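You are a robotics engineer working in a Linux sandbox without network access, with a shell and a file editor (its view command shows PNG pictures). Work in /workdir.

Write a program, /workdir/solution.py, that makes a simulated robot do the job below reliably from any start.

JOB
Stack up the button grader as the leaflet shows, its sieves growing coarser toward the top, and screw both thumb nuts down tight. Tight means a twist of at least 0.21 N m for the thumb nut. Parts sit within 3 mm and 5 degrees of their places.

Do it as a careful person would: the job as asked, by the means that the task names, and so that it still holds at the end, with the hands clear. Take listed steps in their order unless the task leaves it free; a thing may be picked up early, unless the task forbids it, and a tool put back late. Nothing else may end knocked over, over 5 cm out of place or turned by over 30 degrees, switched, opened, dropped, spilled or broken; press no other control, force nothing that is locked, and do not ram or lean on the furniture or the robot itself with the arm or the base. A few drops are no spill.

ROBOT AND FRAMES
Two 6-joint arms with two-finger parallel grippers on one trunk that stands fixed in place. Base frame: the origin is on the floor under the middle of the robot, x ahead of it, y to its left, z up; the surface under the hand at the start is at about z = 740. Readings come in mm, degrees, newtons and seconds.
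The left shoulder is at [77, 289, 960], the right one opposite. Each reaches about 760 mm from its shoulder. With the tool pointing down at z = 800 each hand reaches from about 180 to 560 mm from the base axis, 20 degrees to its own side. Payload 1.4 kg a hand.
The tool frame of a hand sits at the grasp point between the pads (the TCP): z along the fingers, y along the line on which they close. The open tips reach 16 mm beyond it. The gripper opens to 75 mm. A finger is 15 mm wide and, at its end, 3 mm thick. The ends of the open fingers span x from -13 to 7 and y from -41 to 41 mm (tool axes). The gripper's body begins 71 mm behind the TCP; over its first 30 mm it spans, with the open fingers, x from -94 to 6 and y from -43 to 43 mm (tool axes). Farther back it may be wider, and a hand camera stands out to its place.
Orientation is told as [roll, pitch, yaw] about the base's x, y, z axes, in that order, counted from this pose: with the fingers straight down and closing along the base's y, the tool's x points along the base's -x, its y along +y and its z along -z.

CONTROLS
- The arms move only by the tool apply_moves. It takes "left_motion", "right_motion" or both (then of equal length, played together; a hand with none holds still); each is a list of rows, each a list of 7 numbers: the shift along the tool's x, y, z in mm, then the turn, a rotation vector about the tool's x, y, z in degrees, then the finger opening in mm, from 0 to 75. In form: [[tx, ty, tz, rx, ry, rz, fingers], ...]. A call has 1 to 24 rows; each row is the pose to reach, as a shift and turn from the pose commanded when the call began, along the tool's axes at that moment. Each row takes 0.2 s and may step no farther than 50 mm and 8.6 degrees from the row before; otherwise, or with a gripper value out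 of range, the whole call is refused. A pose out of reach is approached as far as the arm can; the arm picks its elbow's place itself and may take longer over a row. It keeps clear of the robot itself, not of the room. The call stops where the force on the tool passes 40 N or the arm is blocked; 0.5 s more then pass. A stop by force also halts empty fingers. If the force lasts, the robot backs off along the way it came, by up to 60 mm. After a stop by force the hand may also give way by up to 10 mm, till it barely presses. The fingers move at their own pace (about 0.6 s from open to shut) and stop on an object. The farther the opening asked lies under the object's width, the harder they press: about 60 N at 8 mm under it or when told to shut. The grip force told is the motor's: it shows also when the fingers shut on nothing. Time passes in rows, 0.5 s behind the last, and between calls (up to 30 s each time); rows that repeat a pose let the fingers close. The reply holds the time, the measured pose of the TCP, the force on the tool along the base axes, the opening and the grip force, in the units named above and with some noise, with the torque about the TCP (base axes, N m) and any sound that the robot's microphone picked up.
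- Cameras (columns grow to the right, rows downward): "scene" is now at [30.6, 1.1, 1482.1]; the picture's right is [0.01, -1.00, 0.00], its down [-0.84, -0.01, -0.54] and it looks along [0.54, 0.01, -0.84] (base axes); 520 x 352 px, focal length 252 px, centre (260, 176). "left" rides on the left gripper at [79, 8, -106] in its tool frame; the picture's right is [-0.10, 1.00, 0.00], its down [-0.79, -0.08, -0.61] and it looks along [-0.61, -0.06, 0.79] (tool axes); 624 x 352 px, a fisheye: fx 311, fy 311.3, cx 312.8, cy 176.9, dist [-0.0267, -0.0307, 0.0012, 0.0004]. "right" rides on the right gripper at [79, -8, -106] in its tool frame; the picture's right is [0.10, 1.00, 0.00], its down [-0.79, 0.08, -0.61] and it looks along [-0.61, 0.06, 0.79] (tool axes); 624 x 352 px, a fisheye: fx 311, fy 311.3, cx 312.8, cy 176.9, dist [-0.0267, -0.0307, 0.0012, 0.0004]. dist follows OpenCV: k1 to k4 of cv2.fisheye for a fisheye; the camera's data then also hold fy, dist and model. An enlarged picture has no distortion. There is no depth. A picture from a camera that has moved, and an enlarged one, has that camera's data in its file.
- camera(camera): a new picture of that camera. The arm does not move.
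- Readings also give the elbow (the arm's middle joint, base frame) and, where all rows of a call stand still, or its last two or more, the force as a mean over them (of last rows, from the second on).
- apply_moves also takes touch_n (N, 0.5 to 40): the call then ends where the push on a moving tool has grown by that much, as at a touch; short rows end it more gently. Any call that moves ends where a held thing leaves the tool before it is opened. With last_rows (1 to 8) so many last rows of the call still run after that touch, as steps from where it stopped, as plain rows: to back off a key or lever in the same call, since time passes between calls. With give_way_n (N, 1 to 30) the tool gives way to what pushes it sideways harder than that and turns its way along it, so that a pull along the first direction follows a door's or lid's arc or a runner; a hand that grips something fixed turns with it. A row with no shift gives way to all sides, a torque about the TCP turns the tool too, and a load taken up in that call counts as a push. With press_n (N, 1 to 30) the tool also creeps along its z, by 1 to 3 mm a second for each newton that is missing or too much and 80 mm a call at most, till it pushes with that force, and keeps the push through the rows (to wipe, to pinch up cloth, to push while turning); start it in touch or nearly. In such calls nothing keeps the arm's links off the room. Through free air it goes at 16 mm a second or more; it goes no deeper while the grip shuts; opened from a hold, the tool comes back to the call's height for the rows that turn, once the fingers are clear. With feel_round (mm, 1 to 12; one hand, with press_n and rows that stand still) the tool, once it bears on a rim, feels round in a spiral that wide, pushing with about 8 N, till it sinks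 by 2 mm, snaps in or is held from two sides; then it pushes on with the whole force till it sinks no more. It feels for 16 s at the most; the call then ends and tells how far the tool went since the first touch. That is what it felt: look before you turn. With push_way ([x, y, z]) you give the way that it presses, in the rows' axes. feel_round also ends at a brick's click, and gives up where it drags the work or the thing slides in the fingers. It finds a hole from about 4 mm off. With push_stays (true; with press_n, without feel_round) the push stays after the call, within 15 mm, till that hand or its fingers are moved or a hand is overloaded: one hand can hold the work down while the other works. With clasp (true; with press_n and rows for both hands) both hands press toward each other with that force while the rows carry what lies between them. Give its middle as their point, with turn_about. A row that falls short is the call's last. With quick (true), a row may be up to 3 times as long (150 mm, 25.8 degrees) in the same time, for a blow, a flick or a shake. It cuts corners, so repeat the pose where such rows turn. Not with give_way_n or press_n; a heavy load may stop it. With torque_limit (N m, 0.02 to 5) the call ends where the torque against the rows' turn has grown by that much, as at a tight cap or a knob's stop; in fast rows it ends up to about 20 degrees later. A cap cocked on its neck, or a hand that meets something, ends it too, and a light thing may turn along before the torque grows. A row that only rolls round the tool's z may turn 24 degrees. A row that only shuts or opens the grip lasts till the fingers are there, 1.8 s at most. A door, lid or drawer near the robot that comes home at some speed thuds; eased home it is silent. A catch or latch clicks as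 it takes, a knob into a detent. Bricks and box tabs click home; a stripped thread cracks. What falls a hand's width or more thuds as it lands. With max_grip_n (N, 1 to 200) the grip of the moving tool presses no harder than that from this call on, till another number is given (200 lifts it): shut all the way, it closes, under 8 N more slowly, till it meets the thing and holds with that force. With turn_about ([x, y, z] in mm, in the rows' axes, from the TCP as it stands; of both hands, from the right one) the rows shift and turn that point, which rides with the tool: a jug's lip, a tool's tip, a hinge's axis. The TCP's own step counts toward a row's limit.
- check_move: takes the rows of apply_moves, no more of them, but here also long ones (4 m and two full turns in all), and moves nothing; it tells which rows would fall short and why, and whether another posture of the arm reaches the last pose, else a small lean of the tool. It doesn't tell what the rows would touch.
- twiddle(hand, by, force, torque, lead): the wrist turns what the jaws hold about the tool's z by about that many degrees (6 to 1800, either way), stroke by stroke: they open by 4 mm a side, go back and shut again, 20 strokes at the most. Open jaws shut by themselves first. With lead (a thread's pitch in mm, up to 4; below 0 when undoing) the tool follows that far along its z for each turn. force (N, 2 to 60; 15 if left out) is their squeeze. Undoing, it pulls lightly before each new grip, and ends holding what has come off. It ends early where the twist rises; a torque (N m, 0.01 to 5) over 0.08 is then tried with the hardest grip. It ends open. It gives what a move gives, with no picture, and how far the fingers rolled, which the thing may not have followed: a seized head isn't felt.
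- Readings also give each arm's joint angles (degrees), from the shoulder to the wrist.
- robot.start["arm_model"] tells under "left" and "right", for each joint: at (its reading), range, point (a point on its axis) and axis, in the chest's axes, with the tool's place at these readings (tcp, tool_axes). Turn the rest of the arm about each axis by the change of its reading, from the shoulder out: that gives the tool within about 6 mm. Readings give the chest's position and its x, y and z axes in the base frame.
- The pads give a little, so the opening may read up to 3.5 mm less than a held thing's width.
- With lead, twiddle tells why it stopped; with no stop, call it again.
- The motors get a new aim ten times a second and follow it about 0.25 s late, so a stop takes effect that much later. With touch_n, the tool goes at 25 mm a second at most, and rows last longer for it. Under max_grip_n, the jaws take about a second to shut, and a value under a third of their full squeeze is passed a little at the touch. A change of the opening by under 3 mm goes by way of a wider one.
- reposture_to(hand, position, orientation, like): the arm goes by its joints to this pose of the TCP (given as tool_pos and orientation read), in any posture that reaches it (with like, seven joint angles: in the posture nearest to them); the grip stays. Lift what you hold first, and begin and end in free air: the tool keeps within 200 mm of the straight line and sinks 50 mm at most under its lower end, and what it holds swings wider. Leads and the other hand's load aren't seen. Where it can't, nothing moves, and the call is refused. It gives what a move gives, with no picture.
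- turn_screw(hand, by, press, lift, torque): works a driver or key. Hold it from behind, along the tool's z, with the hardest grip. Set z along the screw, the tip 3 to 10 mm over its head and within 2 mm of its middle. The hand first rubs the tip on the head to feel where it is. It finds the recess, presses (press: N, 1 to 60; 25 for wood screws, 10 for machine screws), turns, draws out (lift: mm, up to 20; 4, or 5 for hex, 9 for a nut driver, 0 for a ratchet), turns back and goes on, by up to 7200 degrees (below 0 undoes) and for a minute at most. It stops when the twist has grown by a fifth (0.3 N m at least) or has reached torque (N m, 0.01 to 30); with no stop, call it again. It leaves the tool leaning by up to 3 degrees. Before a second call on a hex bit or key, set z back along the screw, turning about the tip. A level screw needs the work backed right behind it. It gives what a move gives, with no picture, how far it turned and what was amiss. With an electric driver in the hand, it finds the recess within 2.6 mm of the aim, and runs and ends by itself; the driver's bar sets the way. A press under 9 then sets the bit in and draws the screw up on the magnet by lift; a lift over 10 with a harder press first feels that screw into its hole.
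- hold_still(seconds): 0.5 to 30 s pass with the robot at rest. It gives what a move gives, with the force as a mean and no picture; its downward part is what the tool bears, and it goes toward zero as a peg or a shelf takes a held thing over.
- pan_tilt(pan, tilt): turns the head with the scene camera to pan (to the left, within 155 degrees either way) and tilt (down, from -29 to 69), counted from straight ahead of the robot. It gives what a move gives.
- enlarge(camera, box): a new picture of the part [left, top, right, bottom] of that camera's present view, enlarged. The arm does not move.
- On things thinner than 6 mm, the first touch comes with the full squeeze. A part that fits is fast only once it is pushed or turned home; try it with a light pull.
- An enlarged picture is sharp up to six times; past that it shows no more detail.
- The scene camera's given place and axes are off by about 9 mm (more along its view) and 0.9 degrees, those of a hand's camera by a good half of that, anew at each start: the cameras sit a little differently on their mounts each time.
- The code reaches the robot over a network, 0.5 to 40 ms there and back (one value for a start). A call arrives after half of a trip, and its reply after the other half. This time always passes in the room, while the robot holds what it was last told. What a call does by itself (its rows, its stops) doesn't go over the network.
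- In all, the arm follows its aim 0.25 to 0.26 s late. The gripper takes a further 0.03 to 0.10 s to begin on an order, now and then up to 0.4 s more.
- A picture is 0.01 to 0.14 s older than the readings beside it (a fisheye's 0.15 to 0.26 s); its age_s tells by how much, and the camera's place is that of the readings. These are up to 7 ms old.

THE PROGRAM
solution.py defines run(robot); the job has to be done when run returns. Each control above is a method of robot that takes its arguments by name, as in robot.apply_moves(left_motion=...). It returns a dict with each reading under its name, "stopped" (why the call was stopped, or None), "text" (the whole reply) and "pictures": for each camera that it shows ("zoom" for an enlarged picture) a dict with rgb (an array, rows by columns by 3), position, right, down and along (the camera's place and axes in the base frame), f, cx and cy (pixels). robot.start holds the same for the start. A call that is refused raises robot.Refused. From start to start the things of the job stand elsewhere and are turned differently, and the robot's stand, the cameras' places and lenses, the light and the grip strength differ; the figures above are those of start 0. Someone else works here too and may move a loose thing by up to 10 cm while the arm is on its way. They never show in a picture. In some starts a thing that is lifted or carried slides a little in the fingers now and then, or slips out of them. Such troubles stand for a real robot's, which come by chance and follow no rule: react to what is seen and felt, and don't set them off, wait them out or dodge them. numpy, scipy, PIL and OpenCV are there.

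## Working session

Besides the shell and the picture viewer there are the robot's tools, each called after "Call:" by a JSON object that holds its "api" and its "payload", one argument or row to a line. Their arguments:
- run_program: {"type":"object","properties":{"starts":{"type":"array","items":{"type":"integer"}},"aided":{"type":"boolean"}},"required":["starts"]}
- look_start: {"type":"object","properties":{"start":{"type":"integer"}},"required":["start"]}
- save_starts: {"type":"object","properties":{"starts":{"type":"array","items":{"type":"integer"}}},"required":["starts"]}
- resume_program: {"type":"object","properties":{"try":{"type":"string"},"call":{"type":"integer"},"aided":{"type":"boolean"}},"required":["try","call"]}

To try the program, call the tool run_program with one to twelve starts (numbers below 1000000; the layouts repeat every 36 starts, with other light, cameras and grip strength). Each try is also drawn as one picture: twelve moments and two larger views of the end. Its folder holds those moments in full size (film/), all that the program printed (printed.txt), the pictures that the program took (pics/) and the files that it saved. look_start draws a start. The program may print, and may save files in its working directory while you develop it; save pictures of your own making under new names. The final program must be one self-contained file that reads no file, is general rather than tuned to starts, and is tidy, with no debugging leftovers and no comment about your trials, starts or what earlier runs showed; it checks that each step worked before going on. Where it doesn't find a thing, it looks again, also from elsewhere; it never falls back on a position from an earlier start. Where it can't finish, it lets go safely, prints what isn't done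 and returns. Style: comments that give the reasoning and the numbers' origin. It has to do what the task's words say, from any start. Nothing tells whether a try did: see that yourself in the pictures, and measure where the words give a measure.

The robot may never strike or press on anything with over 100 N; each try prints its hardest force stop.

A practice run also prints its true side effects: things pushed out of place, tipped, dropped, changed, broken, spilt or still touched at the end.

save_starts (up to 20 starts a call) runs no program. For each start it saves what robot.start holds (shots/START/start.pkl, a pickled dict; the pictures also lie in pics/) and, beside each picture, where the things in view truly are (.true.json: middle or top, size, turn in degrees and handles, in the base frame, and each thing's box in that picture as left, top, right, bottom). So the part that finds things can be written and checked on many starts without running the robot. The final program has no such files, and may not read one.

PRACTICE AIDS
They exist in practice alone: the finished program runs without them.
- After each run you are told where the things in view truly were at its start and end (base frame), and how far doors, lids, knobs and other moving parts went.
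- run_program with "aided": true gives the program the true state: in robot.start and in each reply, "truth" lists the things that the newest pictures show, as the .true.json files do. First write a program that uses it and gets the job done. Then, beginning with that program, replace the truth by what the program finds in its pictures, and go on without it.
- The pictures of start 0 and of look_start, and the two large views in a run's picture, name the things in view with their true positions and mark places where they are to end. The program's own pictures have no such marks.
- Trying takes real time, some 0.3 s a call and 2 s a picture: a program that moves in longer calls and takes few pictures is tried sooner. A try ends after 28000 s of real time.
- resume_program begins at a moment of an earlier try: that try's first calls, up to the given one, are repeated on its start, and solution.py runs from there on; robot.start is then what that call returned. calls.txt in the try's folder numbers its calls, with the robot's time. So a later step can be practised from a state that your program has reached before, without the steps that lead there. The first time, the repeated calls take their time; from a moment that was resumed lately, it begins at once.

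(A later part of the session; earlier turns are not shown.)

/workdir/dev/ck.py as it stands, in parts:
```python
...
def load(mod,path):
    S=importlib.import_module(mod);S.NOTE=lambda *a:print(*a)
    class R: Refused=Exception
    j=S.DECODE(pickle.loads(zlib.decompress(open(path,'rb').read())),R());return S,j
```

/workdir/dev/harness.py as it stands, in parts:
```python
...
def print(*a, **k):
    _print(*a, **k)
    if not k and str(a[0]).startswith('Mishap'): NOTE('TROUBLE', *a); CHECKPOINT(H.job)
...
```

```bash
cd /workdir/dev; cat v.sh tr.py shear2.py; python3 shear2.py 032 033 034; python3 tr.py 034_start148 400 700 'purple sieve'
```

```text
#!/bin/sh
# usage: v.sh run from to  (notes between two call numbers)
awk -v a=$2 -v b=$3 '{n=substr($1,2)+0; if (n>=a && n<=b) print}' /workdir/runs/$1/notes.txt | grep -v "${4:-  fit p}" | grep -v "joints allow" | sed 's/np.float64//g' | cut -c1-${5:-170}
# tr.py RUN from to name : truth of a thing whenever it changes
import sys,pickle,numpy as np
s,l=pickle.load(open('/workdir/runs/'+sys.argv[1]+'/log.pkl','rb'));n=0;last=None
for name,k,r in l:
    if isinstance(r,str): continue
    n+=1
    if int(sys.argv[2])<=n<=int(sys.argv[3]) and r.get('truth'):
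        t=[(t['name'][:6],[round(x) for x in t['centre']],round(t.get('yaw',0)),t.get('tilt')) for t in r['truth'] if any(w in t['name'] for w in sys.argv[4].split(','))]
        if t and t!=last: print(n,name,t);last=t
# true offsets of the tiers from the base's axis at the end of each run (whole mm)
import glob,pickle,numpy as np,re,sys
for f in sorted(sum([glob.glob(f'/workdir/runs/{p}_*/notes.txt') for p in sys.argv[1:]],[])):
    L=[l for l in open(f) if 'SEATED' in l]
    def worst(l): 
        v=[np.hypot(*map(float,m.split())) for m in re.findall(r'[a-z]{2}\[([^\]]*)\]',l)]
        return max(v,default=0)
    print(f[14:-10],' '.join(f"{l.split('SEATED ')[1][:2]}{worst(l):.1f}" for l in L))
032_start108 ca1.0 pi1.0 te1.0 or1.4 pu1.0 li1.4 cl1.4 co1.4 co1.4 th1.0 th2.2
032_start109 ca1.0 pi1.0 te1.0 or1.4 pu1.4 li1.4 cl1.4 co1.4 co1.4 th1.4 th1.0
032_start110 ca0.0 pi1.0 te1.0 or1.4 pu1.0 li1.0 cl1.0 co1.0 co1.0 th1.0 th1.4
032_start112 ca1.0 pi1.4 te1.4 or2.2 pu2.8 pu1.4 li1.4 cl1.4 co1.4 co1.4 th1.4 th1.0
032_start114 ca1.0 pi1.0 te1.4 or1.4 pu1.0 li1.0 cl1.0 co1.0 co2.0 th1.4 th2.0
032_start116 ca1.0 pi1.4 te1.0 or1.4 pu1.0 li1.4 cl1.0 co1.4 co1.4 th1.0 th1.0
032_start117 
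032_start119 ca1.0 pi1.0 te1.4 or1.0 pu1.4 li2.2 cl2.2 co2.2 co2.2 th2.8 th2.8
032_start126 ca1.0 pi1.4 te1.4 or1.4 pu1.4 li2.2 cl1.4 co1.4 co1.4 th2.2 th1.4
032_start127 ca1.0 pi1.0 te1.0 or1.4 pu1.4 li1.4 cl1.4 co1.4 co1.4 th2.0 th2.0
033_start117 ca1.4 pi1.0 te1.0 or1.4 pu1.4 li1.4 cl1.4 co1.4 co1.4 th1.0 th1.0
033_start144 ca1.0 pi2.2 te1.0 or1.0 pu1.4 li1.0 cl1.0 co1.0 co1.0 th1.0 th1.0
033_start147 ca1.0 pi1.4 te1.4 or1.4 pu1.4 li1.4 cl1.4 co1.4 co1.4 th1.4 th1.0
033_start149 ca1.4 pi1.0 te1.0 or1.0 pu1.0 li1.4 cl1.4 co1.0 co1.0 th1.4 th1.4
033_start151 ca0.0 pi1.0 te1.0 or1.0 pu1.0 li2.2 cl1.4 co1.4 co1.4 th1.4 th1.0
033_start153 ca0.0 pi1.4 te1.0 or1.4 pu1.4 li1.0 cl1.0 co1.0 co1.0 th1.4 th1.4
033_start155 ca0.0 pi1.0 te1.0 or1.4 pu1.0 li1.4 cl1.4 co1.4 co1.4 th1.0 th1.0
033_start156 ca1.0 pi1.4 te1.4 or1.4 pu1.4 li1.4 cl1.4 co1.4 co1.4 th1.4 th1.4
033_start158 ca1.0 pi1.0 te1.4 or1.4 pu1.4 li1.4 cl1.4 co1.4 co1.4 th1.4 th1.0
033_start160 ca1.4 pi1.0 te1.0 or1.0 pu1.0 li1.0 cl1.0 co1.0 co1.0 th2.2 th2.2
033_start161 ca0.0 pi0.0 te1.0 or1.0 pu1.0 li1.0 cl1.0 co1.0 co1.0 th1.4 th1.0
033_start163 ca0.0 pi1.0 te1.4 or1.0 pu1.4 li1.4 cl1.4 co1.4 co1.4 th1.4 th1.4
034_start144 ca1.0 pi1.0 te1.0 or1.0 pu1.0 li1.4 cl2.2 co2.2 co2.2 th1.4 th1.4
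034_start145 ca1.0 pi1.0 te1.0 or2.0 pu2.0 li2.0 cl2.0 co2.0 co2.0 th2.0 th2.0
034_start146 ca1.0 pi1.0 te1.0 or1.0 pu1.4 li1.0 cl2.0 co1.0 co1.0 th1.0 th1.4
034_start148 ca1.0 pi1.4 te1.4 or2.2 pu1.4 li1.4 cl1.4 co1.4 co1.4 th1.4 th3.2
034_start150 ca1.0 pi1.0 te1.0 or1.4 pu1.4 li0.0 cl0.0 co0.0 co1.0 th1.4 th1.4
034_start152 ca0.0 pi1.0 te1.0 or1.0 pu1.0 li1.0 cl1.0 co1.0 co1.0 th1.4 th2.0
034_start153 ca1.0 pi1.0 te1.0 or1.4 pu1.4 li1.4 cl1.4 co1.4 co1.4 th2.2 th2.8
034_start154 ca1.0 pi1.0 te1.4 or2.0 pu2.2 li1.0 cl1.0 co1.0 co1.0 th1.0 th1.4
034_start157 ca0.0 pi1.0 te1.0 or1.0 pu2.2 li1.4 cl1.4 co2.2 co2.2 th1.4 th2.0
034_start159 ca1.0 pi1.0 te1.0 or1.4 pu1.4 li1.0 cl1.0 co1.0 co1.4 th1.4 th2.0
400 apply_moves [('purple', [576, 3, 866], 92, 0)]
438 apply_moves [('purple', [575, 3, 866], 92, 0)]
453 apply_moves [('purple', [576, 3, 866], 92, 0)]
486 apply_moves [('purple', [577, 2, 866], 92, 0)]
565 apply_moves [('purple', [578, 4, 866], 92, 0)]
```

```bash
cd /workdir/dev; python3 tr.py 034_start148 380 800 'grader base,base,catch,pink,teal,orange,purple,lid,clamp' | cut -c1-330; ./v.sh 034_start148 540 600 | head -60
```

```text
380 apply_moves [('grader', [575, 3, 828], 76, 0), ('catch ', [575, 2, 770], -114, 0), ('pink s', [576, 2, 794], -153, 0), ('teal s', [575, 2, 818], -66, 0), ('orange', [575, 2, 842], 7, 0), ('purple', [576, 3, 866], 92, 0), ('grader', [576, 2, 892], -14, 0), ('clamp ', [576, 2, 891], -104, 0), ('teal b', [305, -450, 741], 0, No
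388 apply_moves [('grader', [575, 3, 828], 76, 0), ('catch ', [575, 2, 770], -114, 0), ('pink s', [576, 2, 794], -153, 0), ('teal s', [575, 2, 818], -66, 0), ('orange', [575, 2, 842], 7, 0), ('purple', [576, 3, 866], 92, 0), ('grader', [576, 2, 892], -14, 0), ('clamp ', [576, 2, 891], -104, 0), ('teal b', [443, -321, 741], 0, No
389 apply_moves [('grader', [575, 3, 828], 76, 0), ('catch ', [575, 2, 770], -114, 0), ('pink s', [576, 2, 794], -153, 0), ('teal s', [575, 2, 818], -66, 0), ('orange', [575, 2, 842], 7, 0), ('purple', [576, 3, 866], 92, 0), ('grader', [576, 2, 892], -14, 0), ('clamp ', [576, 2, 891], -104, 0), ('teal b', [354, -321, 741], 0, No
404 apply_moves [('grader', [575, 3, 828], 76, 0), ('catch ', [575, 2, 770], -114, 0), ('pink s', [576, 2, 794], -153, 0), ('teal s', [575, 2, 818], -66, 0), ('orange', [575, 2, 842], 7, 0), ('purple', [576, 3, 866], 92, 0), ('grader', [576, 2, 892], -14, 0), ('clamp ', [576, 2, 891], -104, 0), ('teal b', [529, -321, 741], 0, No
432 apply_moves [('grader', [575, 3, 828], 76, 0), ('catch ', [575, 2, 770], -114, 0), ('pink s', [576, 2, 794], -153, 0), ('teal s', [575, 2, 818], -66, 0), ('orange', [575, 2, 842], 7, 0), ('purple', [576, 3, 866], 92, 0), ('grader', [576, 2, 892], -14, 0), ('clamp ', [575, 2, 891], -104, 0), ('teal b', [529, -321, 741], 0, No
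438 apply_moves [('grader', [575, 3, 828], 76, 0), ('catch ', [575, 2, 770], -114, 0), ('pink s', [576, 2, 794], -153, 0), ('teal s', [575, 2, 818], -66, 0), ('orange', [575, 2, 842], 7, 0), ('purple', [575, 3, 866], 92, 0), ('grader', [575, 2, 892], -14, 0), ('clamp ', [575, 2, 891], -104, 0), ('teal b', [529, -321, 741], 0, No
453 apply_moves [('grader', [575, 3, 828], 76, 0), ('catch ', [575, 2, 770], -114, 0), ('pink s', [576, 2, 794], -153, 0), ('teal s', [575, 2, 818], -66, 0), ('orange', [575, 2, 842], 7, 0), ('purple', [576, 3, 866], 92, 0), ('grader', [576, 2, 892], -14, 0), ('clamp ', [575, 2, 891], -104, 0), ('teal b', [529, -321, 741], 0, No
465 apply_moves [('grader', [575, 3, 828], 76, 0), ('catch ', [575, 2, 770], -114, 0), ('pink s', [576, 2, 794], -153, 0), ('teal s', [575, 2, 818], -66, 0), ('orange', [575, 2, 842], 7, 0), ('purple', [576, 3, 866], 92, 0), ('grader', [575, 2, 892], -14, 0), ('clamp ', [575, 2, 891], -104, 0), ('teal b', [529, -321, 741], 0, No
474 apply_moves [('grader', [575, 3, 828], 76, 0), ('catch ', [575, 2, 770], -114, 0), ('pink s', [576, 2, 794], -153, 0), ('teal s', [575, 2, 818], -66, 0), ('orange', [576, 2, 842], 7, 0), ('purple', [576, 3, 866], 92, 0), ('grader', [576, 2, 892], -14, 0), ('clamp ', [575, 2, 891], -104, 0), ('teal b', [529, -321, 741], 0, No
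480 apply_moves [('grader', [575, 3, 828], 76, 0), ('catch ', [575, 2, 770], -114, 0), ('pink s', [576, 2, 794], -153, 0), ('teal s', [575, 2, 818], -66, 0), ('orange', [576, 2, 842], 7, 0), ('purple', [576, 3, 866], 92, 0), ('grader', [576, 2, 892], -14, 0), ('clamp ', [576, 2, 891], -105, 0), ('teal b', [529, -321, 741], 0, No
486 apply_moves [('grader', [575, 3, 828], 76, 0), ('catch ', [575, 2, 770], -114, 0), ('pink s', [576, 2, 794], -153, 0), ('teal s', [575, 2, 818], -66, 0), ('orange', [576, 2, 842], 7, 0), ('purple', [577, 2, 866], 92, 0), ('grader', [576, 2, 892], -14, 0), ('clamp ', [576, 2, 891], -104, 0), ('teal b', [529, -321, 741], 0, No
495 apply_moves [('grader', [575, 3, 828], 76, 0), ('catch ', [575, 2, 770], -114, 0), ('pink s', [576, 2, 794], -153, 0), ('teal s', [575, 1, 818], -66, 0), ('orange', [576, 2, 842], 7, 0), ('purple', [577, 2, 866], 92, 0), ('grader', [576, 2, 892], -14, 0), ('clamp ', [576, 2, 891], -104, 0), ('teal b', [529, -321, 741], 0, No
501 apply_moves [('grader', [575, 3, 828], 75, 0), ('catch ', [575, 2, 770], -114, 0), ('pink s', [576, 2, 794], -153, 0), ('teal s', [576, 1, 818], -66, 0), ('orange', [576, 2, 842], 7, 0), ('purple', [577, 2, 866], 92, 0), ('grader', [576, 2, 892], -14, 0), ('clamp ', [576, 2, 891], -104, 0), ('teal b', [529, -321, 741], 0, No
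507 apply_moves [('grader', [575, 3, 828], 75, 0), ('catch ', [575, 2, 770], -114, 0), ('pink s', [576, 2, 794], -153, 0), ('teal s', [576, 1, 818], -66, 0), ('orange', [576, 2, 842], 7, 0), ('purple', [577, 2, 866], 92, 0), ('grader', [577, 2, 892], -14, 0), ('clamp ', [576, 2, 891], -105, 0), ('teal b', [529, -321, 741], 0, No
516 apply_moves [('grader', [575, 3, 828], 75, 0), ('catch ', [575, 2, 770], -114, 0), ('pink s', [576, 2, 794], -153, 0), ('teal s', [576, 1, 818], -67, 0), ('orange', [577, 2, 842], 7, 0), ('purple', [577, 2, 866], 92, 0), ('grader', [577, 2, 892], -14, 0), ('clamp ', [576, 2, 891], -104, 0), ('teal b', [529, -321, 741], 0, No
522 apply_moves [('grader', [575, 3, 828], 75, 0), ('catch ', [575, 2, 770], -114, 0), ('pink s', [576, 2, 794], -153, 0), ('teal s', [576, 1, 818], -67, 0), ('orange', [577, 2, 842], 7, 0), ('purple', [577, 2, 866], 92, 0), ('grader', [577, 2, 892], -15, 0), ('clamp ', [576, 2, 891], -104, 0), ('teal b', [529, -321, 741], 0, No
528 apply_moves [('grader', [575, 3, 828], 75, 0), ('catch ', [575, 2, 770], -114, 0), ('pink s', [576, 2, 794], -153, 0), ('teal s', [576, 1, 818], -67, 0), ('orange', [577, 2, 842], 7, 0), ('purple', [577, 2, 866], 92, 0), ('grader', [577, 2, 892], -15, 0), ('clamp ', [576, 2, 891], -105, 0), ('teal b', [529, -321, 741], 0, No
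537 apply_moves [('grader', [575, 3, 828], 75, 0), ('catch ', [575, 2, 770], -114, 0), ('pink s', [576, 2, 794], -153, 0), ('teal s', [576, 1, 818], -67, 0), ('orange', [577, 2, 842], 7, 0), ('purple', [577, 2, 866], 92, 0), ('grader', [577, 2, 892], -15, 0), ('clamp ', [576, 2, 891], -105, 0), ('teal b', [356, -450, 741], 0, No
538 apply_moves [('grader', [575, 3, 828], 75, 0), ('catch ', [575, 2, 770], -114, 0), ('pink s', [576, 2, 794], -153, 0), ('teal s', [576, 1, 818], -67, 0), ('orange', [577, 2, 842], 7, 0), ('purple', [577, 2, 866], 92, 0), ('grader', [577, 2, 892], -15, 0), ('clamp ', [576, 2, 891], -105, 0), ('teal b', [305, -450, 741], 0, No
541 apply_moves [('grader', [575, 3, 828], 75, 0), ('catch ', [575, 2, 770], -114, 0), ('pink s', [576, 2, 794], -153, 0), ('teal s', [576, 1, 818], -67, 0), ('orange', [577, 2, 842], 7, 0), ('purple', [577, 2, 866], 92, 0), ('grader', [577, 2, 892], -15, 0), ('clamp ', [576, 2, 891], -105, 0), ('teal b', [305, -450, 741], 0, No
542 apply_moves [('grader', [575, 3, 828], 75, 0), ('catch ', [575, 2, 770], -114, 0), ('pink s', [576, 2, 794], -153, 0), ('teal s', [576, 1, 818], -67, 0), ('orange', [577, 2, 842], 7, 0), ('purple', [577, 2, 866], 92, 0), ('grader', [577, 2, 892], -15, 0), ('clamp ', [576, 2, 891], -105, 0), ('teal b', [354, -321, 741], 0, No
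548 apply_moves [('grader', [575, 3, 828], 75, 0), ('catch ', [575, 2, 770], -114, 0), ('pink s', [576, 2, 794], -153, 0), ('teal s', [576, 1, 818], -67, 0), ('orange', [577, 2, 842], 7, 0), ('purple', [577, 2, 866], 92, 0), ('grader', [577, 2, 892], -15, 0), ('clamp ', [576, 2, 891], -105, 0), ('teal b', [354, -321, 741], 0, No
550 apply_moves [('grader', [575, 3, 828], 75, 0), ('catch ', [575, 2, 770], -114, 0), ('pink s', [576, 2, 794], -153, 0), ('teal s', [576, 1, 818], -67, 0), ('orange', [577, 2, 842], 7, 0), ('purple', [577, 2, 866], 92, 0), ('grader', [577, 2, 892], -15, 0), ('clamp ', [576, 2, 891], -105, 0), ('teal b', [305, -450, 741], 0, No
553 apply_moves [('grader', [575, 3, 828], 75, 0), ('catch ', [575, 2, 770], -114, 0), ('pink s', [576, 2, 794], -153, 0), ('teal s', [576, 1, 818], -67, 0), ('orange', [577, 2, 842], 7, 0), ('purple', [577, 2, 866], 92, 0), ('grader', [577, 2, 892], -15, 0), ('clamp ', [576, 2, 891], -105, 0), ('teal b', [305, -450, 741], 0, No
565 apply_moves [('grader', [575, 3, 828], 75, 0), ('catch ', [575, 2, 770], -114, 0), ('pink s', [575, 3, 794], -153, 0), ('teal s', [576, 3, 818], -66, 0), ('orange', [577, 4, 842], 7, 0), ('purple', [578, 4, 866], 92, 0), ('grader', [577, 3, 892], -14, 0), ('clamp ', [576, 3, 891], -104, 0), ('teal b', [305, -450, 741], 0, No
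588 apply_moves [('grader', [575, 3, 828], 75, 0), ('catch ', [575, 2, 770], -114, 0), ('pink s', [575, 3, 794], -153, 0), ('teal s', [576, 3, 818], -66, 0), ('orange', [577, 4, 842], 7, 0), ('purple', [578, 4, 866], 92, 0), ('grader', [577, 3, 892], -14, 0), ('clamp ', [576, 3, 891], -105, 0), ('teal b', [305, -450, 741], 0, No
592 apply_moves [('grader', [575, 3, 828], 75, 0), ('catch ', [575, 2, 770], -114, 0), ('pink s', [575, 3, 794], -153, 0), ('teal s', [576, 3, 818], -66, 0), ('orange', [577, 3, 842], 7, 0), ('purple', [578, 4, 866], 92, 0), ('grader', [577, 3, 892], -14, 0), ('clamp ', [576, 3, 891], -105, 0), ('teal b', [305, -450, 741], 0, No
613 apply_moves [('grader', [575, 3, 828], 75, 0), ('catch ', [575, 2, 770], -114, 0), ('pink s', [575, 3, 794], -153, 0), ('teal s', [576, 3, 818], -66, 0), ('orange', [577, 3, 842], 7, 0), ('purple', [578, 4, 866], 92, 0), ('grader', [577, 3, 892], -15, 0), ('clamp ', [576, 3, 891], -105, 0), ('teal b', [305, -450, 741], 0, No
694 apply_moves [('grader', [575, 3, 828], 75, 0), ('catch ', [575, 2, 770], -114, 0), ('pink s', [575, 3, 794], -153, 0), ('teal s', [576, 3, 818], -66, 0), ('orange', [577, 3, 842], 7, 0), ('purple', [578, 4, 866], 92, 0), ('grader', [577, 3, 892], -15, 0), ('clamp ', [576, 3, 891], -105, 0), ('teal b', [529, -321, 741], 0, No
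695 apply_moves [('grader', [575, 3, 828], 75, 0), ('catch ', [575, 2, 770], -114, 0), ('pink s', [575, 3, 794], -153, 0), ('teal s', [576, 3, 818], -66, 0), ('orange', [577, 3, 842], 7, 0), ('purple', [578, 4, 866], 92, 0), ('grader', [577, 3, 892], -15, 0), ('clamp ', [576, 3, 891], -105, 0), ('teal b', [529, -321, 741], 0, No
702 apply_moves [('grader', [575, 3, 828], 75, 0), ('catch ', [575, 2, 770], -114, 0), ('pink s', [575, 3, 794], -153, 0), ('teal s', [576, 3, 818], -66, 0), ('orange', [577, 3, 842], 7, 0), ('purple', [577, 4, 866], 92, 0), ('grader', [577, 3, 892], -15, 0), ('clamp ', [575, 3, 891], -105, 0), ('teal b', [529, -321, 741], 0, No
721 apply_moves [('grader', [575, 3, 828], 75, 0), ('catch ', [575, 2, 770], -114, 0), ('pink s', [575, 3, 794], -153, 0), ('teal s', [576, 3, 818], -66, 0), ('orange', [577, 3, 842], 7, 0), ('purple', [577, 4, 866], 92, 0), ('grader', [577, 3, 892], -15, 0), ('clamp ', [575, 3, 891], -105, 0), ('teal b', [356, -450, 741], 0, No
722 apply_moves [('grader', [575, 3, 828], 75, 0), ('catch ', [575, 2, 770], -114, 0), ('pink s', [575, 3, 794], -153, 0), ('teal s', [576, 3, 818], -66, 0), ('orange', [577, 3, 842], 7, 0), ('purple', [577, 4, 866], 92, 0), ('grader', [577, 3, 892], -15, 0), ('clamp ', [575, 3, 891], -105, 0), ('teal b', [305, -450, 741], 0, No
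724 apply_moves [('grader', [575, 3, 828], 75, 0), ('catch ', [575, 2, 770], -114, 0), ('pink s', [575, 3, 794], -153, 0), ('teal s', [576, 3, 818], -66, 0), ('orange', [577, 3, 842], 7, 0), ('purple', [577, 4, 866], 92, 0), ('grader', [577, 3, 892], -15, 0), ('clamp ', [575, 3, 891], -105, 0), ('teal b', [305, -450, 741], 0, No
725 apply_moves [('grader', [575, 3, 828], 75, 0), ('catch ', [575, 2, 770], -114, 0), ('pink s', [575, 3, 794], -153, 0), ('teal s', [576, 3, 818], -66, 0), ('orange', [577, 3, 842], 7, 0), ('purple', [577, 4, 866], 92, 0), ('grader', [577, 3, 892], -15, 0), ('clamp ', [575, 3, 891], -105, 0), ('teal b', [305, -450, 741], 0, No
732 apply_moves [('grader', [575, 3, 828], 75, 0), ('catch ', [575, 2, 770], -114, 0), ('pink s', [575, 3, 794], -153, 0), ('teal s', [576, 3, 818], -66, 0), ('orange', [577, 4, 842], 7, 0), ('purple', [577, 4, 866], 92, 0), ('grader', [577, 3, 892], -15, 0), ('clamp ', [575, 3, 891], -105, 0), ('teal b', [305, -450, 741], 0, No
753 apply_moves [('grader', [575, 3, 828], 75, 0), ('catch ', [575, 2, 770], -114, 0), ('pink s', [575, 3, 794], -153, 0), ('teal s', [576, 3, 818], -66, 0), ('orange', [577, 4, 842], 7, 0), ('purple', [577, 4, 866], 92, 0), ('grader', [577, 3, 892], -15, 0), ('clamp ', [575, 3, 891], -105, 0), ('teal b', [529, -321, 741], 0, No
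754 apply_moves [('grader', [575, 3, 828], 75, 0), ('catch ', [575, 2, 770], -114, 0), ('pink s', [575, 3, 794], -153, 0), ('teal s', [576, 3, 818], -66, 0), ('orange', [577, 4, 842], 7, 0), ('purple', [577, 4, 866], 92, 0), ('grader', [577, 3, 892], -15, 0), ('clamp ', [575, 3, 891], -105, 0), ('teal b', [529, -321, 741], 0, No
763 apply_moves [('grader', [575, 3, 828], 75, 0), ('catch ', [575, 2, 770], -114, 0), ('pink s', [575, 3, 794], -153, 0), ('teal s', [576, 3, 818], -66, 0), ('orange', [577, 4, 842], 7, 0), ('purple', [577, 4, 866], 92, 0), ('grader', [577, 3, 892], -15, 0), ('clamp ', [575, 3, 892], -105, 0), ('teal b', [529, -321, 741], 0, No
765 apply_moves [('grader', [575, 3, 828], 75, 0), ('catch ', [575, 2, 770], -114, 0), ('pink s', [575, 3, 794], -153, 0), ('teal s', [576, 3, 818], -66, 0), ('orange', [577, 4, 842], 7, 0), ('purple', [577, 4, 866], 92, 0), ('grader', [577, 3, 892], -15, 0), ('clamp ', [575, 3, 892], -104, 0), ('teal b', [529, -321, 741], 0, No
766 apply_moves [('grader', [575, 3, 828], 75, 0), ('catch ', [575, 2, 770], -114, 0), ('pink s', [575, 3, 794], -153, 0), ('teal s', [576, 3, 818], -66, 0), ('orange', [577, 4, 842], 7, 0), ('purple', [577, 4, 866], 92, 0), ('grader', [577, 3, 892], -14, 0), ('clamp ', [575, 3, 892], -104, 0), ('teal b', [529, -321, 741], 0, No
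768 apply_moves [('grader', [575, 3, 828], 75, 0), ('catch ', [575, 2, 770], -114, 0), ('pink s', [575, 3, 794], -153, 0), ('teal s', [576, 3, 818], -66, 0), ('orange', [577, 4, 842], 7, 0), ('purple', [577, 4, 866], 92, 0), ('grader', [577, 3, 892], -14, 0), ('clamp ', [576, 3, 892], -104, 0), ('teal b', [529, -321, 741], 0, No
769 apply_moves [('grader', [575, 3, 828], 75, 0), ('catch ', [575, 2, 770], -114, 0), ('pink s', [575, 3, 794], -153, 0), ('teal s', [576, 3, 818], -66, 0), ('orange', [577, 3, 842], 7, 0), ('purple', [577, 4, 866], 92, 0), ('grader', [577, 3, 892], -14, 0), ('clamp ', [576, 3, 892], -104, 0), ('teal b', [529, -321, 741], 0, No
780 apply_moves [('grader', [575, 3, 828], 75, 0), ('catch ', [575, 2, 770], -114, 0), ('pink s', [575, 3, 794], -153, 0), ('teal s', [576, 3, 818], -66, 0), ('orange', [577, 3, 842], 7, 0), ('purple', [577, 4, 866], 92, 0), ('grader', [577, 3, 892], -14, 0), ('clamp ', [576, 3, 892], -104, 0), ('teal b', [356, -450, 741], 0, No
781 apply_moves [('grader', [575, 3, 828], 75, 0), ('catch ', [575, 2, 770], -114, 0), ('pink s', [575, 3, 794], -153, 0), ('teal s', [576, 3, 818], -66, 0), ('orange', [577, 3, 842], 7, 0), ('purple', [577, 4, 866], 92, 0), ('grader', [577, 3, 892], -14, 0), ('clamp ', [576, 3, 892], -104, 0), ('teal b', [305, -450, 741], 0, No
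783 apply_moves [('grader', [575, 3, 828], 75, 0), ('catch ', [575, 2, 770], -114, 0), ('pink s', [575, 3, 794], -153, 0), ('teal s', [576, 3, 818], -66, 0), ('orange', [577, 3, 842], 7, 0), ('purple', [577, 4, 866], 92, 0), ('grader', [577, 3, 892], -14, 0), ('clamp ', [576, 3, 892], -104, 0), ('teal b', [305, -450, 741], 0, No
784 apply_moves [('grader', [575, 3, 828], 75, 0), ('catch ', [575, 2, 770], -114, 0), ('pink s', [575, 3, 794], -153, 0), ('teal s', [576, 3, 818], -66, 0), ('orange', [577, 3, 842], 7, 0), ('purple', [577, 4, 866], 92, 0), ('grader', [577, 3, 892], -14, 0), ('clamp ', [576, 3, 892], -104, 0), ('teal b', [305, -450, 741], 0, No
794 apply_moves [('grader', [575, 3, 828], 75, 0), ('catch ', [575, 2, 770], -114, 0), ('pink s', [575, 3, 794], -153, 0), ('teal s', [576, 3, 818], -66, 0), ('orange', [577, 3, 842], 7, 0), ('purple', [577, 4, 866], 92, 0), ('grader', [577, 3, 892], -14, 0), ('clamp ', [576, 3, 891], -104, 0), ('teal b', [305, -450, 741], 0, No
[544 898s] look pick thum False
[544 898s]   err base(-7.3,-0.3,0.2) thum(-8.4,2.1,0.5)
[547 900s] look pick thum False
[547 900s]   err base(-7.3,-0.3,0.2) thum(-8.4,2.1,0.5)
[548 902s]     landed [ 1.15 -0.01  0.06 -0.15 -0.05 -0.02]
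[549 904s] gripped thumb nut 30.7 26.4
[552 907s] look pick thum False
[552 907s]   err base(-7.3,-0.3,0.2) thum(-7.2,1.7,0.9 t1)
[556 914s] look look_at_grader base thum oran! purp lid clam coll coll thum [-1.91  0.12 23.29]
[556 914s]   err base(-6.8,-0.5,0.1) thum(-5.7,0.2,0.2)
[559 917s] look enter thum lid clam coll [-2.27  0.65 18.48]
[559 917s]   err base(-6.9,-0.6,0.2) coll(-6.4,0.6,0.3) thum(-6.1,0.7,0.5)
[562 922s]     landed [-0.41 -0.4  -1.94  0.08 -0.01 -0.14]
[564 923s] look enter base thum lid clam coll [ 0.6   0.82 10.05]
[564 923s]   err base(-7.7,-0.4,0.3) coll(-7.1,0.6,0.4) thum(-6.2,-0.1,0.1 t1)
[565 925s] down -1.5 True [ 1.48  1.11 -0.5 ] [2.2, 0.4, 5.8]
[567 926s] look look_at_stack thum lid clam coll [1.39 0.06 0.02]
[567 926s]   err base(-7.5,0.1,0.2) coll(-7.9,1.1,0.3) thum(-5.6,-0.6,-0.0)
[567 926s] release thumb nut
[571 930s] look release lid clam coll thum False
[571 930s]   err base(-7.5,0.2,0.2) thum(-6.4,-0.2,-0.0)
[572 931s] SEATED thumb nut [-0.  0.  0.] ca[ 0. -1.] pi[0. 0.] te[1. 0.] or[2. 1.] pu[3. 1.] li[2. 0.]
[572 931s] SWEEP (1.2, 'left', 50, -24.0, 30, 0) [-80.  24.]
[575 935s] look look_at_grader purp lid clam coll! coll thum thum False
[575 935s]   err base(-7.4,0.4,0.2) thum(-6.7,0.0,0.4)
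[578 940s] look watch clam coll thum False
[578 940s]   err base(-7.5,0.3,0.1) thum(-6.6,-0.1,0.1)
[578 940s] watch 6.2
[580 944s] gripped thumb nut 31.4 15.9
[581 946s]   turn -10.67 0.1 gra(575,3,828 y75 t0) col(593,67,902 y0 t0) col(559,-62,902 y155 t0) thu(592,68,924 y20 t0) thu(558,-62,918 y72 t0)
[582 947s]   turn -45.33 0.1 gra(575,3,828 y75 t0) col(593,67,902 y0 t0) col(559,-62,902 y155 t0) thu(592,68,924 y-15 t0) thu(558,-62,918 y72 t0)
[583 949s]   turn -80.0 0.09 gra(575,3,828 y75 t0) col(593,67,902 y0 t0) col(559,-62,902 y155 t0) thu(592,68,924 y-49 t0) thu(558,-62,918 y72 t0)
[586 955s] gripped thumb nut 30.8 16.8
[587 957s]   turn -10.67 0.11 gra(575,3,828 y75 t0) col(593,67,902 y0 t0) col(559,-62,902 y155 t0) thu(592,68,924 y-84 t0) thu(558,-62,918 y72 t0)
[588 958s]   turn -45.33 0.11 gra(575,3,828 y75 t0) col(593,67,902 y0 t0) col(559,-62,902 y155 t0) thu(592,68,924 y-118 t0) thu(558,-62,918 y72 t0)
[589 960s]   turn -80.0 0.13 gra(575,3,828 y75 t0) col(593,67,902 y0 t0) col(559,-62,902 y155 t0) thu(592,68,924 y-154 t0) thu(558,-62,918 y72 t0)
[592 966s] gripped thumb nut 31.2 16.2
[593 968s]   turn -10.67 0.15 gra(575,3,828 y75 t0) col(593,67,902 y0 t0) col(559,-62,902 y155 t0) thu(592,68,924 y172 t0) thu(558,-62,918 y72 t0)
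[594 969s]   turn -45.33 0.11 gra(575,3,828 y75 t0) col(593,67,902 y0 t0) col(559,-62,902 y155 t0) thu(592,68,923 y137 t0) thu(558,-62,918 y72 t0)
[595 971s]   turn -80.0 0.14 gra(575,3,828 y75 t0) col(593,67,902 y0 t0) col(559,-62,902 y155 t0) thu(592,68,923 y103 t0) thu(558,-62,918 y72 t0)
[599 975s] look watch clam coll thum False
[599 975s]   err base(-7.2,0.4,0.1) thum(-6.4,0.0,-0.0)
[599 975s] watch 5.05
```

```bash
cd /workdir/dev; python3 - <<'E'
import pickle
s,l=pickle.load(open('/workdir/runs/034_start148/log.pkl','rb'))
R=[(n,k,r) for n,k,r in l if not isinstance(r,str)]
for i in (563,564,565,566,len(R)-1):
    n,k,r=R[i]
    print(i+1,n,{a:(b if a not in('left_motion','right_motion') else len(b)) for a,b in k.items()})
    for t in r.get('truth',[]):
        if t['name'].startswith('purple'): print('   ',t)
print(R[564][2]['text'][:900])
E
cat /workdir/dev/harness.py | head -120
```

```text
564 enlarge {'camera': 'left', 'box': [202.8711184613873, 3.3082743196824254, 416.0208735466252, 216.4580294049203]}
    {'name': 'purple sieve', 'centre': [577.0, 2.0, 866.0], 'size': [100.0, 100.0, 31.0], 'yaw': 92.0, 'tilt': 0, 'foot_top_z': [850.0, 881.0]}
565 apply_moves {'left_motion': 5}
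    {'name': 'purple sieve', 'centre': [578.0, 4.0, 866.0], 'size': [100.0, 100.0, 31.0], 'yaw': 92.0, 'tilt': 0, 'foot_top_z': [850.0, 881.0]}
566 hold_still {'seconds': 0.5}
    {'name': 'purple sieve', 'centre': [578.0, 4.0, 866.0], 'size': [100.0, 100.0, 31.0], 'yaw': 92.0, 'tilt': 0, 'foot_top_z': [850.0, 881.0]}
567 enlarge {'camera': 'left', 'box': [202.88713180551215, 13.490313982890456, 415.97388636285837, 226.57706854023664]}
    {'name': 'purple sieve', 'centre': [578.0, 4.0, 866.0], 'size': [100.0, 100.0, 31.0], 'yaw': 92.0, 'tilt': 0, 'foot_top_z': [850.0, 881.0]}
890 enlarge {'camera': 'scene', 'box': [214.55448436150462, 94.74033057269607, 301.2211510281713, 179.86796588501682]}
    {'name': 'purple sieve', 'centre': [578.0, 4.0, 866.0], 'size': [100.0, 100.0, 31.0], 'yaw': 92.0, 'tilt': 0, 'foot_top_z': [850.0, 881.0]}
t: 925.4
left_tool_pos: [588.8, 62.0, 943.1]
left_orientation: [4.9, -44.4, -30.3]
left_wrist_force: [2.2, 0.4, 5.8]
left_moment: [-0.11, 0.08, 0.01]
left_width: 30.6
left_grip_force: 25.9
left_joint angles: [24.8, 40.3, 0.0, 67.2, 27.9, 91.1, -3.9]
left_elbow: [233.1, 222.7, 1160.5]
right_tool_pos: [230.1, -473.2, 992.0]
right_orientation: [-0.4, -1.0, -39.7]
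right_wrist_force: [-1.6, -0.1, 0.0]
right_moment: [-0.04, 0.01, 0.05]
right_width: 44.8
right_grip_force: 0.0
right_joint angles: [-44.5, 2.3, 0.0, 99.5, 77.3, 90.3, -4.7]
right_elbow: [82.3, -321.4, 1222.3]
left joints allow a turn about the tool's z of: [110.0, -120.0]
chest position: [-0.2, 0.1, 960.0]
chest axes: [[1.0, 0.0, 0.0002], [0.0, 1.0, -0.0001], [-0.0002, 0.0001, 1.0]]
head pan, tilt: [-0.1, 60.1]


# ============================== development harness (never part of the final program)
import os, pickle, time, traceback, sys
np.set_printoptions(precision=2, suppress=True, linewidth=200)
def tilt_of(place):
    return math.degrees(math.acos(min(1.0, place[2, 2])))
class H: pass
H.n = 0; H.log = []; H.truth = None; H.pic = 0; H.out = None; H.t = 0; H.job = None; H.dir = '.'
def NOTE(*a):
    if H.out is None: H.out = open(H.dir + '/notes.txt', 'w')
    print(f'[{H.n} {H.t:.0f}s]', *[round(float(x), 2) if isinstance(x, (float, np.floating)) else x for x in a], file=H.out, flush=True)
TN = {'base': 'grader base', 'lid': 'grader lid'}
def TRUTH(job, only=None):
    if not H.truth: return
    out = []
    for p in job.parts:
        if not p.known or (only and p not in only): continue
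        c = carry(p.pose(), [[0, 0, p.shape.height / 2]])[0]
        ts = [t for t in H.truth if t['name'] == TN.get(p.name, p.name)]
        if not ts: continue
        t = min(ts, key=lambda t: length(np.array(t['centre']) - c)); d = c - t['centre']
        out.append(f"{p.name[:4]}({d[0]:.1f},{d[1]:.1f},{d[2]:.1f}" + (f" t{t['tilt']}" if t.get('tilt') else '') + ')')
    NOTE('  err', ' '.join(out))
def SEEN(d): return ' '.join(p.name[:4] + ('' if v else '!') for p, v in d.items())
def OFFSETS(job):
    T = {t['name']: np.array(t['centre'][:2]) for t in H.truth or []}
    return ' '.join(f"{p.name[:2]}{T[TN.get(p.name, p.name)] - T['grader base']}" for p in job.tiers if p.parent is job.base and TN.get(p.name, p.name) in T and 'grader base' in T)
def LIES(fits):
    best = {}
    for sc, sh, _ in fits: k = round(tilt_of(sh.lie)); best[k] = max(best.get(k, 0), round(float(sc), 2))
    return best
def OWN(m, seat): return np.r_[m[:3] @ seat[:3, :3], m[3:] @ seat[:3, :3]]
def LOST(job):
    for n in {TN.get(p.name, p.name) for p in job.parts if not p.known}:
        NOTE('  lost', n, [(t['centre'], t.get('tilt'), t.get('yaw')) for t in H.truth or [] if t['name'] == n])
def NUTS():
    if not H.truth: return ''
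    return ' '.join(f"{t['name'][:3]}({t['centre'][0]:.0f},{t['centre'][1]:.0f},{t['centre'][2]:.0f} y{t['yaw']:.0f} t{t['tilt']})" for t in H.truth if t['name'] in ('thumb nut', 'collar', 'grader base') and t['centre'][2] > 800)
class Spy:
    def __init__(s, robot): s.r = robot; s.start = robot.start; s.Refused = robot.Refused
    def __getattr__(s, name):
        if name.startswith('__') or name == 'r': raise AttributeError(name)
        def f(**k):
            try: r = getattr(s.r, name)(**k)
            except s.r.Refused as e:
                NOTE('REFUSED', name, e); H.log.append((name, k, str(e))); raise
            H.n += 1; H.t = r.get('t', H.t)
            if r.get('truth'): H.truth = r['truth']
            if 'pictures' in r and r['pictures']:
                H.rgb = list(r['pictures'].values())[0]['rgb']; H.pic += 1
            for ln in r.get('text', '').split('\n'):
                if name not in ('enlarge', 'camera') and not ln.startswith(('t:', 'left_', 'right_', 'chest', 'head pan', 'left joints', 'right joints', 'stops so far')) and ln.strip(): NOTE('  TEXT', ln[:300])
            H.log.append((name, k, r)); return r
        return f
import io, base64, zlib
RESUME = None
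def _consts():
    c = {'BASE': BASE, 'LID': LID, 'BAR': BAR, 'COLLAR': COLLAR, 'NUT': NUT}
    c.update({f'F{s.colour}{k}': s for u in FALLEN.values() for k, s in enumerate(u)})
    c.update({f'T{k}': e[1] for k, e in enumerate(STACK[:5])}); return c
def ENCODE(job):
    ids = {id(v): k for k, v in _consts().items()}
    for a in job.arms:
        if hasattr(a, 'reply'): a.reply = {k: v for k, v in a.reply.items() if k != 'pictures'}
    seen = {}
    def enc(o):
        if isinstance(o, Spy): return ('@', 'robot')
        if id(o) in ids: return ('@', ids[id(o)])
        if isinstance(o, (list, tuple)): return ('L' if isinstance(o, list) else 'T', [enc(x) for x in o]) if o is not job.parts else ('P', 0)
        if globals().get(type(o).__name__) is type(o) and hasattr(o, '__dict__'):
            if id(o) in seen: return ('R', id(o))
            seen[id(o)] = 1
            return ('O', id(o), type(o).__name__, {k: enc(v) for k, v in o.__dict__.items()})
        return ('V', o)
    return enc(job), [id(p) for p in job.parts], H.n, H.pic
def CHECKPOINT(job):
    data = ENCODE(job)
    open(f'{H.dir}/ck_{H.n}.bin', 'wb').write(zlib.compress(pickle.dumps(data))); NOTE('CHECKPOINT', H.n)
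def JOB(robot):
    if not RESUME: return Job(robot)
    return DECODE(pickle.loads(zlib.decompress(base64.b64decode(RESUME))), robot)
def DECODE(blob, robot):
    data, pids, H.n0, H.pic = blob
    objs, parts, c = {}, [], dict(_consts(), robot=robot)
    def dec(e):
        k = e[0]
        if k == '@': return c[e[1]]
        if k == 'P': return parts
        if k in 'LT': return (list if k == 'L' else tuple)(dec(x) for x in e[1])
        if k == 'R': return objs[e[1]]
        if k == 'O':
            o = objs[e[1]] = object.__new__(globals()[e[2]])
            for n, v in e[3].items(): o.__dict__[n] = dec(v)
            return o
        return e[1]
    job = dec(data); parts += [objs[i] for i in pids]
    for p in parts: vars(p).setdefault('maybe_fallen', False)
    vars(job.eyes).setdefault("credit", np.ones(GRID.shape[:2]))
    job.eyes.base = parts[0]
    for p in parts: vars(p).setdefault("dismissed", False)
    for a in job.arms: a.hand.shape = gripper(max(a.width, 0.))
    H.n = H.n0
    return job
_absorb = Eyes.absorb
def absorb(self, sight, things, *a):
    sc = _absorb(self, sight, things, *a)
    sight.count = getattr(sight, 'count', 0) + 1
    NOTE(f'  fit p{H.pic}.{sight.count} {sight.camera.name} f={sight.focal:.0f}', ' '.join(f"{getattr(t, 'name', 'hand')[:4]}={v:.2f}" for t, v in sc.items()))
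    im = np.clip(sight.image, 0, 255).astype(np.uint8)[..., ::-1].copy()
    for l in self.outlines(sight, things):
        if not len(l.pixels): continue
        l.search(l.fine)
        for u, b, t, o in zip(l.pixels, l.border, l.trust, l.offsets):
            cv2.circle(im, (int(u[0] * 16), int(u[1] * 16)), 20, ((0, 255, 0) if b else (255, 255, 0)) if t > 0 and abs(o) < .7 * l.fine else (0, 0, 255), -1, cv2.LINE_AA, 4)
    os.makedirs(H.dir + '/fit', exist_ok=True); cv2.imwrite(f'{H.dir}/fit/{H.pic}.{sight.count}.jpg', im)
    return sc
Eyes.absorb = absorb

def WRAP(cls, name, before=None, after=None):
```

```bash
cd /workdir/dev; sed -n 95,327p src/10_geometry.py
```

```text
def transfer(offset):
    """How a small move of a frame shows in a frame fixed to it, each in its own axes."""
    back = offset[:3, :3].T
    return np.block([[back, -np.radians(back @ skew(offset[:3, 3]))], [np.zeros((3, 3)), back]])


def aimed(heading, pitch):
    """Tool axes with the fingers leaning by pitch from straight down toward heading."""
    return turn([0, 0, heading]) @ turn([0, -pitch, 0]) @ DOWN


def yaw_of(place):
    return math.degrees(math.atan2(place[1, 0], place[0, 0]))


def on_table(place):
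    return place[2, 3] < TABLE + 5


def levelled(place):
    """The same place and yaw, but standing upright on the table."""
    return pose([place[0, 3], place[1, 3], TABLE]) @ spin(yaw_of(place))


class Tube:
    """An upright tube, or with no bore a cylinder, whose axis stands at x."""

    def __init__(self, bore, radius, bottom, top, x=0.0):
        self.bore, self.radius, self.bottom, self.top, self.x = bore, radius, bottom, top, x

    def pierced(self, points, rays, first, last, skin):
        """Which of the rays pass more than skin deep through it between first and last."""
        rise = np.where(abs(rays[:, 2]) < 1e-9, 1e-9, rays[:, 2])
        low = (self.bottom + skin - points[:, 2]) / rise
        high = (self.top - skin - points[:, 2]) / rise
        enter = np.maximum(np.minimum(low, high), first)
        leave = np.minimum(np.maximum(low, high), last)
        flat, along = points[:, :2] - [self.x, 0], rays[:, :2]
        nearest = np.clip(-(flat * along).sum(1) / ((along ** 2).sum(1) + 1e-12), enter, leave)
        near, *ends = (length(flat + t[:, None] * along) for t in (nearest, enter, leave))
        return ((enter <= leave) & (near < self.radius - skin)
                & (np.maximum(*ends) > self.bore + skin))

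    def distance(self, points):
        radius = np.hypot(points[..., 0] - self.x, points[..., 1])
        side = np.maximum(radius - self.radius, self.bore - radius if self.bore else -np.inf)
        end = np.maximum(points[..., 2] - self.top, self.bottom - points[..., 2])
        return np.where((side > 0) & (end > 0), np.hypot(side, end), np.maximum(side, end))


class Hull:
    """The convex solid around some corners."""

    def __init__(self, corners):
        planes = np.unique(ConvexHull(corners).equations.round(6), axis=0)
        self.normals, self.offsets = planes[:, :3].T, planes[:, 3]

    def pierced(self, points, rays, first, last, skin):
        slope = rays @ self.normals
        slope[abs(slope) < 1e-9] = 1e-9
        crossing = -(points @ self.normals + self.offsets + skin) / slope
        return (np.where(slope < 0, crossing, first).max(1).clip(first)
                <= np.where(slope > 0, crossing, last).min(1).clip(None, last))

    def distance(self, points):
        """Exact for a box, whose faces meet at right angles."""
        over = points @ self.normals + self.offsets
        return length(over.clip(0)) + over.max(-1).clip(None, 0)


class Posed:
    """A solid in another pose."""

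    def __init__(self, solid, place):
        self.solid, self.back = solid, inverse(place)

    def pierced(self, points, rays, *limits):
        return self.solid.pierced(carry(self.back, points), rays @ self.back[:3, :3].T, *limits)

    def distance(self, points):
        return self.solid.distance(carry(self.back, points))


def block(xs, ys, zs):
    return Hull(list(itertools.product(xs, ys, zs)))


def rectangle(x, y, z):
    corners = [(x, y, z), (-x, y, z), (-x, -y, z), (x, -y, z)]
    return list(zip(corners, corners[1:] + corners[:1]))


def pierced(solids, points, rays, first, last, skin):
    return np.any([solid.pierced(points, rays, first, last, skin) for solid in solids], axis=0)


class Shape:
    """What a thing looks like and where it is solid, z counted from its underside.

    Its edges are rings (x, radius, z), the two flanks of upright walls (x, radius, bottom, top)
    and straight lines. Only the solids in `painted` show its colour: bare metal flanks mirror
    the table. A shape that is not round is the same only after the turns listed in `faces`.
    """

    def __init__(self, colour, radius, height, solids, painted, rings=(), walls=(), lines=(),
                 handling=None, faces=()):
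        self.colour, self.radius, self.height, self.handling = colour, radius, height, handling
        self.solids, self.painted, self.faces = solids, painted, faces
        self.rings, self.walls, self.lines = rings, walls, lines
        self.upright, self.lie = self, np.eye(4)

    def edges(self, eye, spacing):
        """Points along the edges as seen from eye, and the edges' directions there."""
        points, ways, lines = [], [], list(self.lines)
        for x, radius, z in self.rings:
            a = np.linspace(0, 2 * np.pi, int(2 * np.pi * radius / spacing) + 3, endpoint=False)
            points.append(np.c_[x + radius * np.cos(a), radius * np.sin(a), z + 0 * a])
            ways.append(np.c_[-np.sin(a), np.cos(a), 0 * a])
        for x, radius, bottom, top in self.walls:
            toward = math.atan2(eye[1], eye[0] - x)
            spread = math.acos(min(1.0, radius / math.hypot(eye[0] - x, eye[1])))
            for a in (toward - spread, toward + spread):
                foot = x + radius * math.cos(a), radius * math.sin(a)
                lines.append(((*foot, bottom), (*foot, top)))
        for start, end in np.array(lines, float):
            count = int(length(end - start) / spacing) + 1
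            points.append(start + (np.arange(count)[:, None] + 0.5) / count * (end - start))
            ways.append(np.tile(unit(end - start), (count, 1)))
        return np.vstack(points), np.vstack(ways)


class Fallen(Shape):
    """A round shape that lies tipped by `tilt`, its top toward -x. One turn up makes it `upper`."""

    def __init__(self, upper, tilt):
        upright, axes = upper.upright, turn([0, -tilt, 0])
        ends = [axes[2] @ [side * r, 0, z] for _, r, z in upright.rings for side in (1, -1)]
        x, _, z = axes[:, 2] * upright.handling.height
        lie, height = pose([-x, 0, -min(ends)], axes), max(z - min(ends), 8)
        # The fingertips, which reach 16 mm beyond the TCP, have to stay clear of the table.
        handling = upright.handling._replace(height=height,
                                             depth=max(upright.handling.depth, 20 - height))
        super().__init__(upright.colour, upright.radius + 2, np.ptp(ends),
                         [Posed(solid, lie) for solid in upright.solids],
                         [Posed(solid, lie) for solid in upright.painted],
                         handling=handling, faces=(0,) if tilt < 180 else ())
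        self.upright, self.upper, self.lie = upright, upper, lie

    def edges(self, eye, spacing):
        points, ways = self.upright.edges(carry(inverse(self.lie), [eye])[0], spacing)
        return carry(self.lie, points), ways @ self.lie[:3, :3].T


# --------------------------------------------------------------------------------- the parts
# All sizes are measured from close pictures of the parts, to about 0.1 mm.

ROD_X, ROD_TOP = 67.0, 175.0
THREAD, CATCH = 1.25, 6.4   # the rods' pitch, and how far above its collar a nut's thread takes


# How a part is taken: beside its axis by `aside`, with the spot of the pads that lies `depth`
# beyond the TCP at `height`; it is `width` thick there and the fingers come down `play` wider.
# It weighs `weight`, and meets its seat (a bore's rim or a rod's tip) `entry` above its place.
Handling = namedtuple('Handling', 'aside height depth width play squeeze weight entry')


def tray(colour, bare=False):
    """A sieve or the pan: a wall on a spigot that enters the bore below with 0.5 mm of play."""
    return Shape(colour, 50, 31,
                 [Tube(46.5, 50, 7, 30.2), Tube(47.5, 50, 7, 31), Tube(0, 46, 0, 7)],
                 [Tube(0, 50, 30.99, 31)] if bare else [Tube(0, 50, 7, 31), Tube(0, 46, 0, 7)],
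                 rings=[(0, 50, 31), (0, 47.5, 31), (0, 46.5, 30), (0, 50, 7), (0, 46, 0)],
                 walls=[(0, 50, 7, 31)], handling=Handling(48, 22, 8, 3.5, 14, 40, 0.6, 7))


PLATE = block((-84.9, 84.9), (-57.4, 57.4), (2, 12.8))
RODS = [Tube(0, 4, 0, ROD_TOP, x) for x in (ROD_X, -ROD_X)]
BASE = Shape('green', 102, ROD_TOP, [PLATE, Tube(46.75, 51.8, 12.8, 20.6), *RODS], [PLATE],
             rings=[(0, 52, 14), (0, 51.8, 20.6), (0, 46.75, 20.6), (ROD_X, 3.3, ROD_TOP),
                    (-ROD_X, 3.3, ROD_TOP)],
             walls=[(x, 3.78, 14, 172) for x in (ROD_X, -ROD_X)],
             lines=rectangle(84.9, 57.4, 12.8) + rectangle(84.9, 57.4, 2),
             handling=Handling(0, 98, 4, 8, 24, 30, 0, 0))      # only ever dragged, by a rod
LID = Shape('white', 50, 35, [Tube(0, 50, 7, 10), Tube(0, 46, 0, 7), Tube(0, 8, 0, 34)],
            [Tube(0, 50, 7, 10)], rings=[(0, 50, 10), (0, 50, 7), (0, 46, 0)],
            walls=[(0, 8, 10, 33)],
            handling=Handling(0, 25, 7, 16, 20, 40, 0.6, 7))
BAR = Shape('grey', 85, 12, [block((-83, 83), (-16, 16), (0, 12))],
            [block((-83, 83), (-16, 16), (11.9, 12))],
            rings=[(0, 10, 12), (ROD_X, 5.4, 12), (-ROD_X, 5.4, 12)],
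            lines=rectangle(83, 16, 12) + rectangle(83, 16, 0)
            + [((x, y, 0), (x, y, 12)) for x in (83, -83) for y in (16, -16)],
            handling=Handling(0, 7.5, 12, 32, 14, 50, 1.2, 31), faces=(0, 180))
COLLAR = Shape('dark', 11, 10, [Tube(4.5, 11, 1, 9), Tube(5.3, 11, 0, 10)],
               [Tube(0, 11, 0.2, 9.8)],
               rings=[(0, 11, 9.8), (0, 11, 0.2), (0, 5.3, 10), (0, 5.3, 0)],
               walls=[(0, 11, 0, 10)],
               handling=Handling(0, 7, 12, 22, 14, 25, 0.05, 19))
NUT_BODY = [Tube(0, 15.5, 9.4, 19.1), Tube(0, 13, 9.4, 21), Tube(0, 9.7, 0, 9.4)]
NUT = Shape('brass', 16, 21, NUT_BODY, NUT_BODY,
            rings=[(0, 13, 21), (0, 15.5, 19.1), (0, 15.5, 9.4), (0, 9.7, 0), (0, 4.8, 0)],
            walls=[(0, 15.5, 9.4, 19.1), (0, 9.7, 0, 9.4)],
            handling=Handling(0, 14.5, 8, 31, 14, 30, 0.4, 3))
# A small part that falls may stay on its rim; a nut also on its cap, or on both rim and hub.
NUT_ON_RIM = Fallen(NUT, 90)
FALLEN = {COLLAR: [Fallen(COLLAR, 90)], NUT: [NUT_ON_RIM, Fallen(NUT_ON_RIM, 180), Fallen(NUT, 58)]}

# The leaflet's order, each part with the height at which its underside is set down. The
# sieves' labels read 11 (pink), 14 (teal), 17 (orange) and 20 mm (purple): coarser to the top.
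STACK = [('catch pan', tray('grey', bare=True), 14), ('pink sieve', tray('pink'), 38),
         ('teal sieve', tray('teal'), 62), ('orange sieve', tray('orange'), 86),
         ('purple sieve', tray('purple'), 110), ('lid', LID, 134), ('clamp bar', BAR, 144.5),
         ('collar', COLLAR, 156.5), ('collar', COLLAR, 156.5),
         ('thumb nut', NUT, 166.5 + CATCH), ('thumb nut', NUT, 166.5 + CATCH)]


def gripper(width):
    """The fingers at an opening, in tool axes, from corners triangulated in hand pictures."""
    solids, lines = [], []
    for side in (1, -1):
        def corners(*points):
            return [(x, side * (width / 2 + y), z) for x, y, z in points]
        edge = corners((5.9, 0, 15.9), (5.9, 2.7, 15.9), (5.9, 7.6, -11.5), (6, 16.1, -31.6),
                       (6.8, 24.5, -53.6))
        tip = corners((-2.3, 0, 13), (-2.3, 2.5, 13))
        waist = corners((5.9, 0, -11.5), (-18, 0, -11.5), (-18, 5, -11.5)) + edge[2:3]
        root = corners((7, 25, -66), (4, 3, -66), (-53, 0, -66), (-53, 15, -66))
        solids += [Hull(edge[:2] + tip + waist), Hull(edge[3:] + waist + root)]
        lines += zip(edge, edge[1:])
    carriage = block((-94, 10), (-70, 70), (-101, -62))
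    return Shape('dark', 70, 0, solids + [carriage], solids, lines=lines)
```

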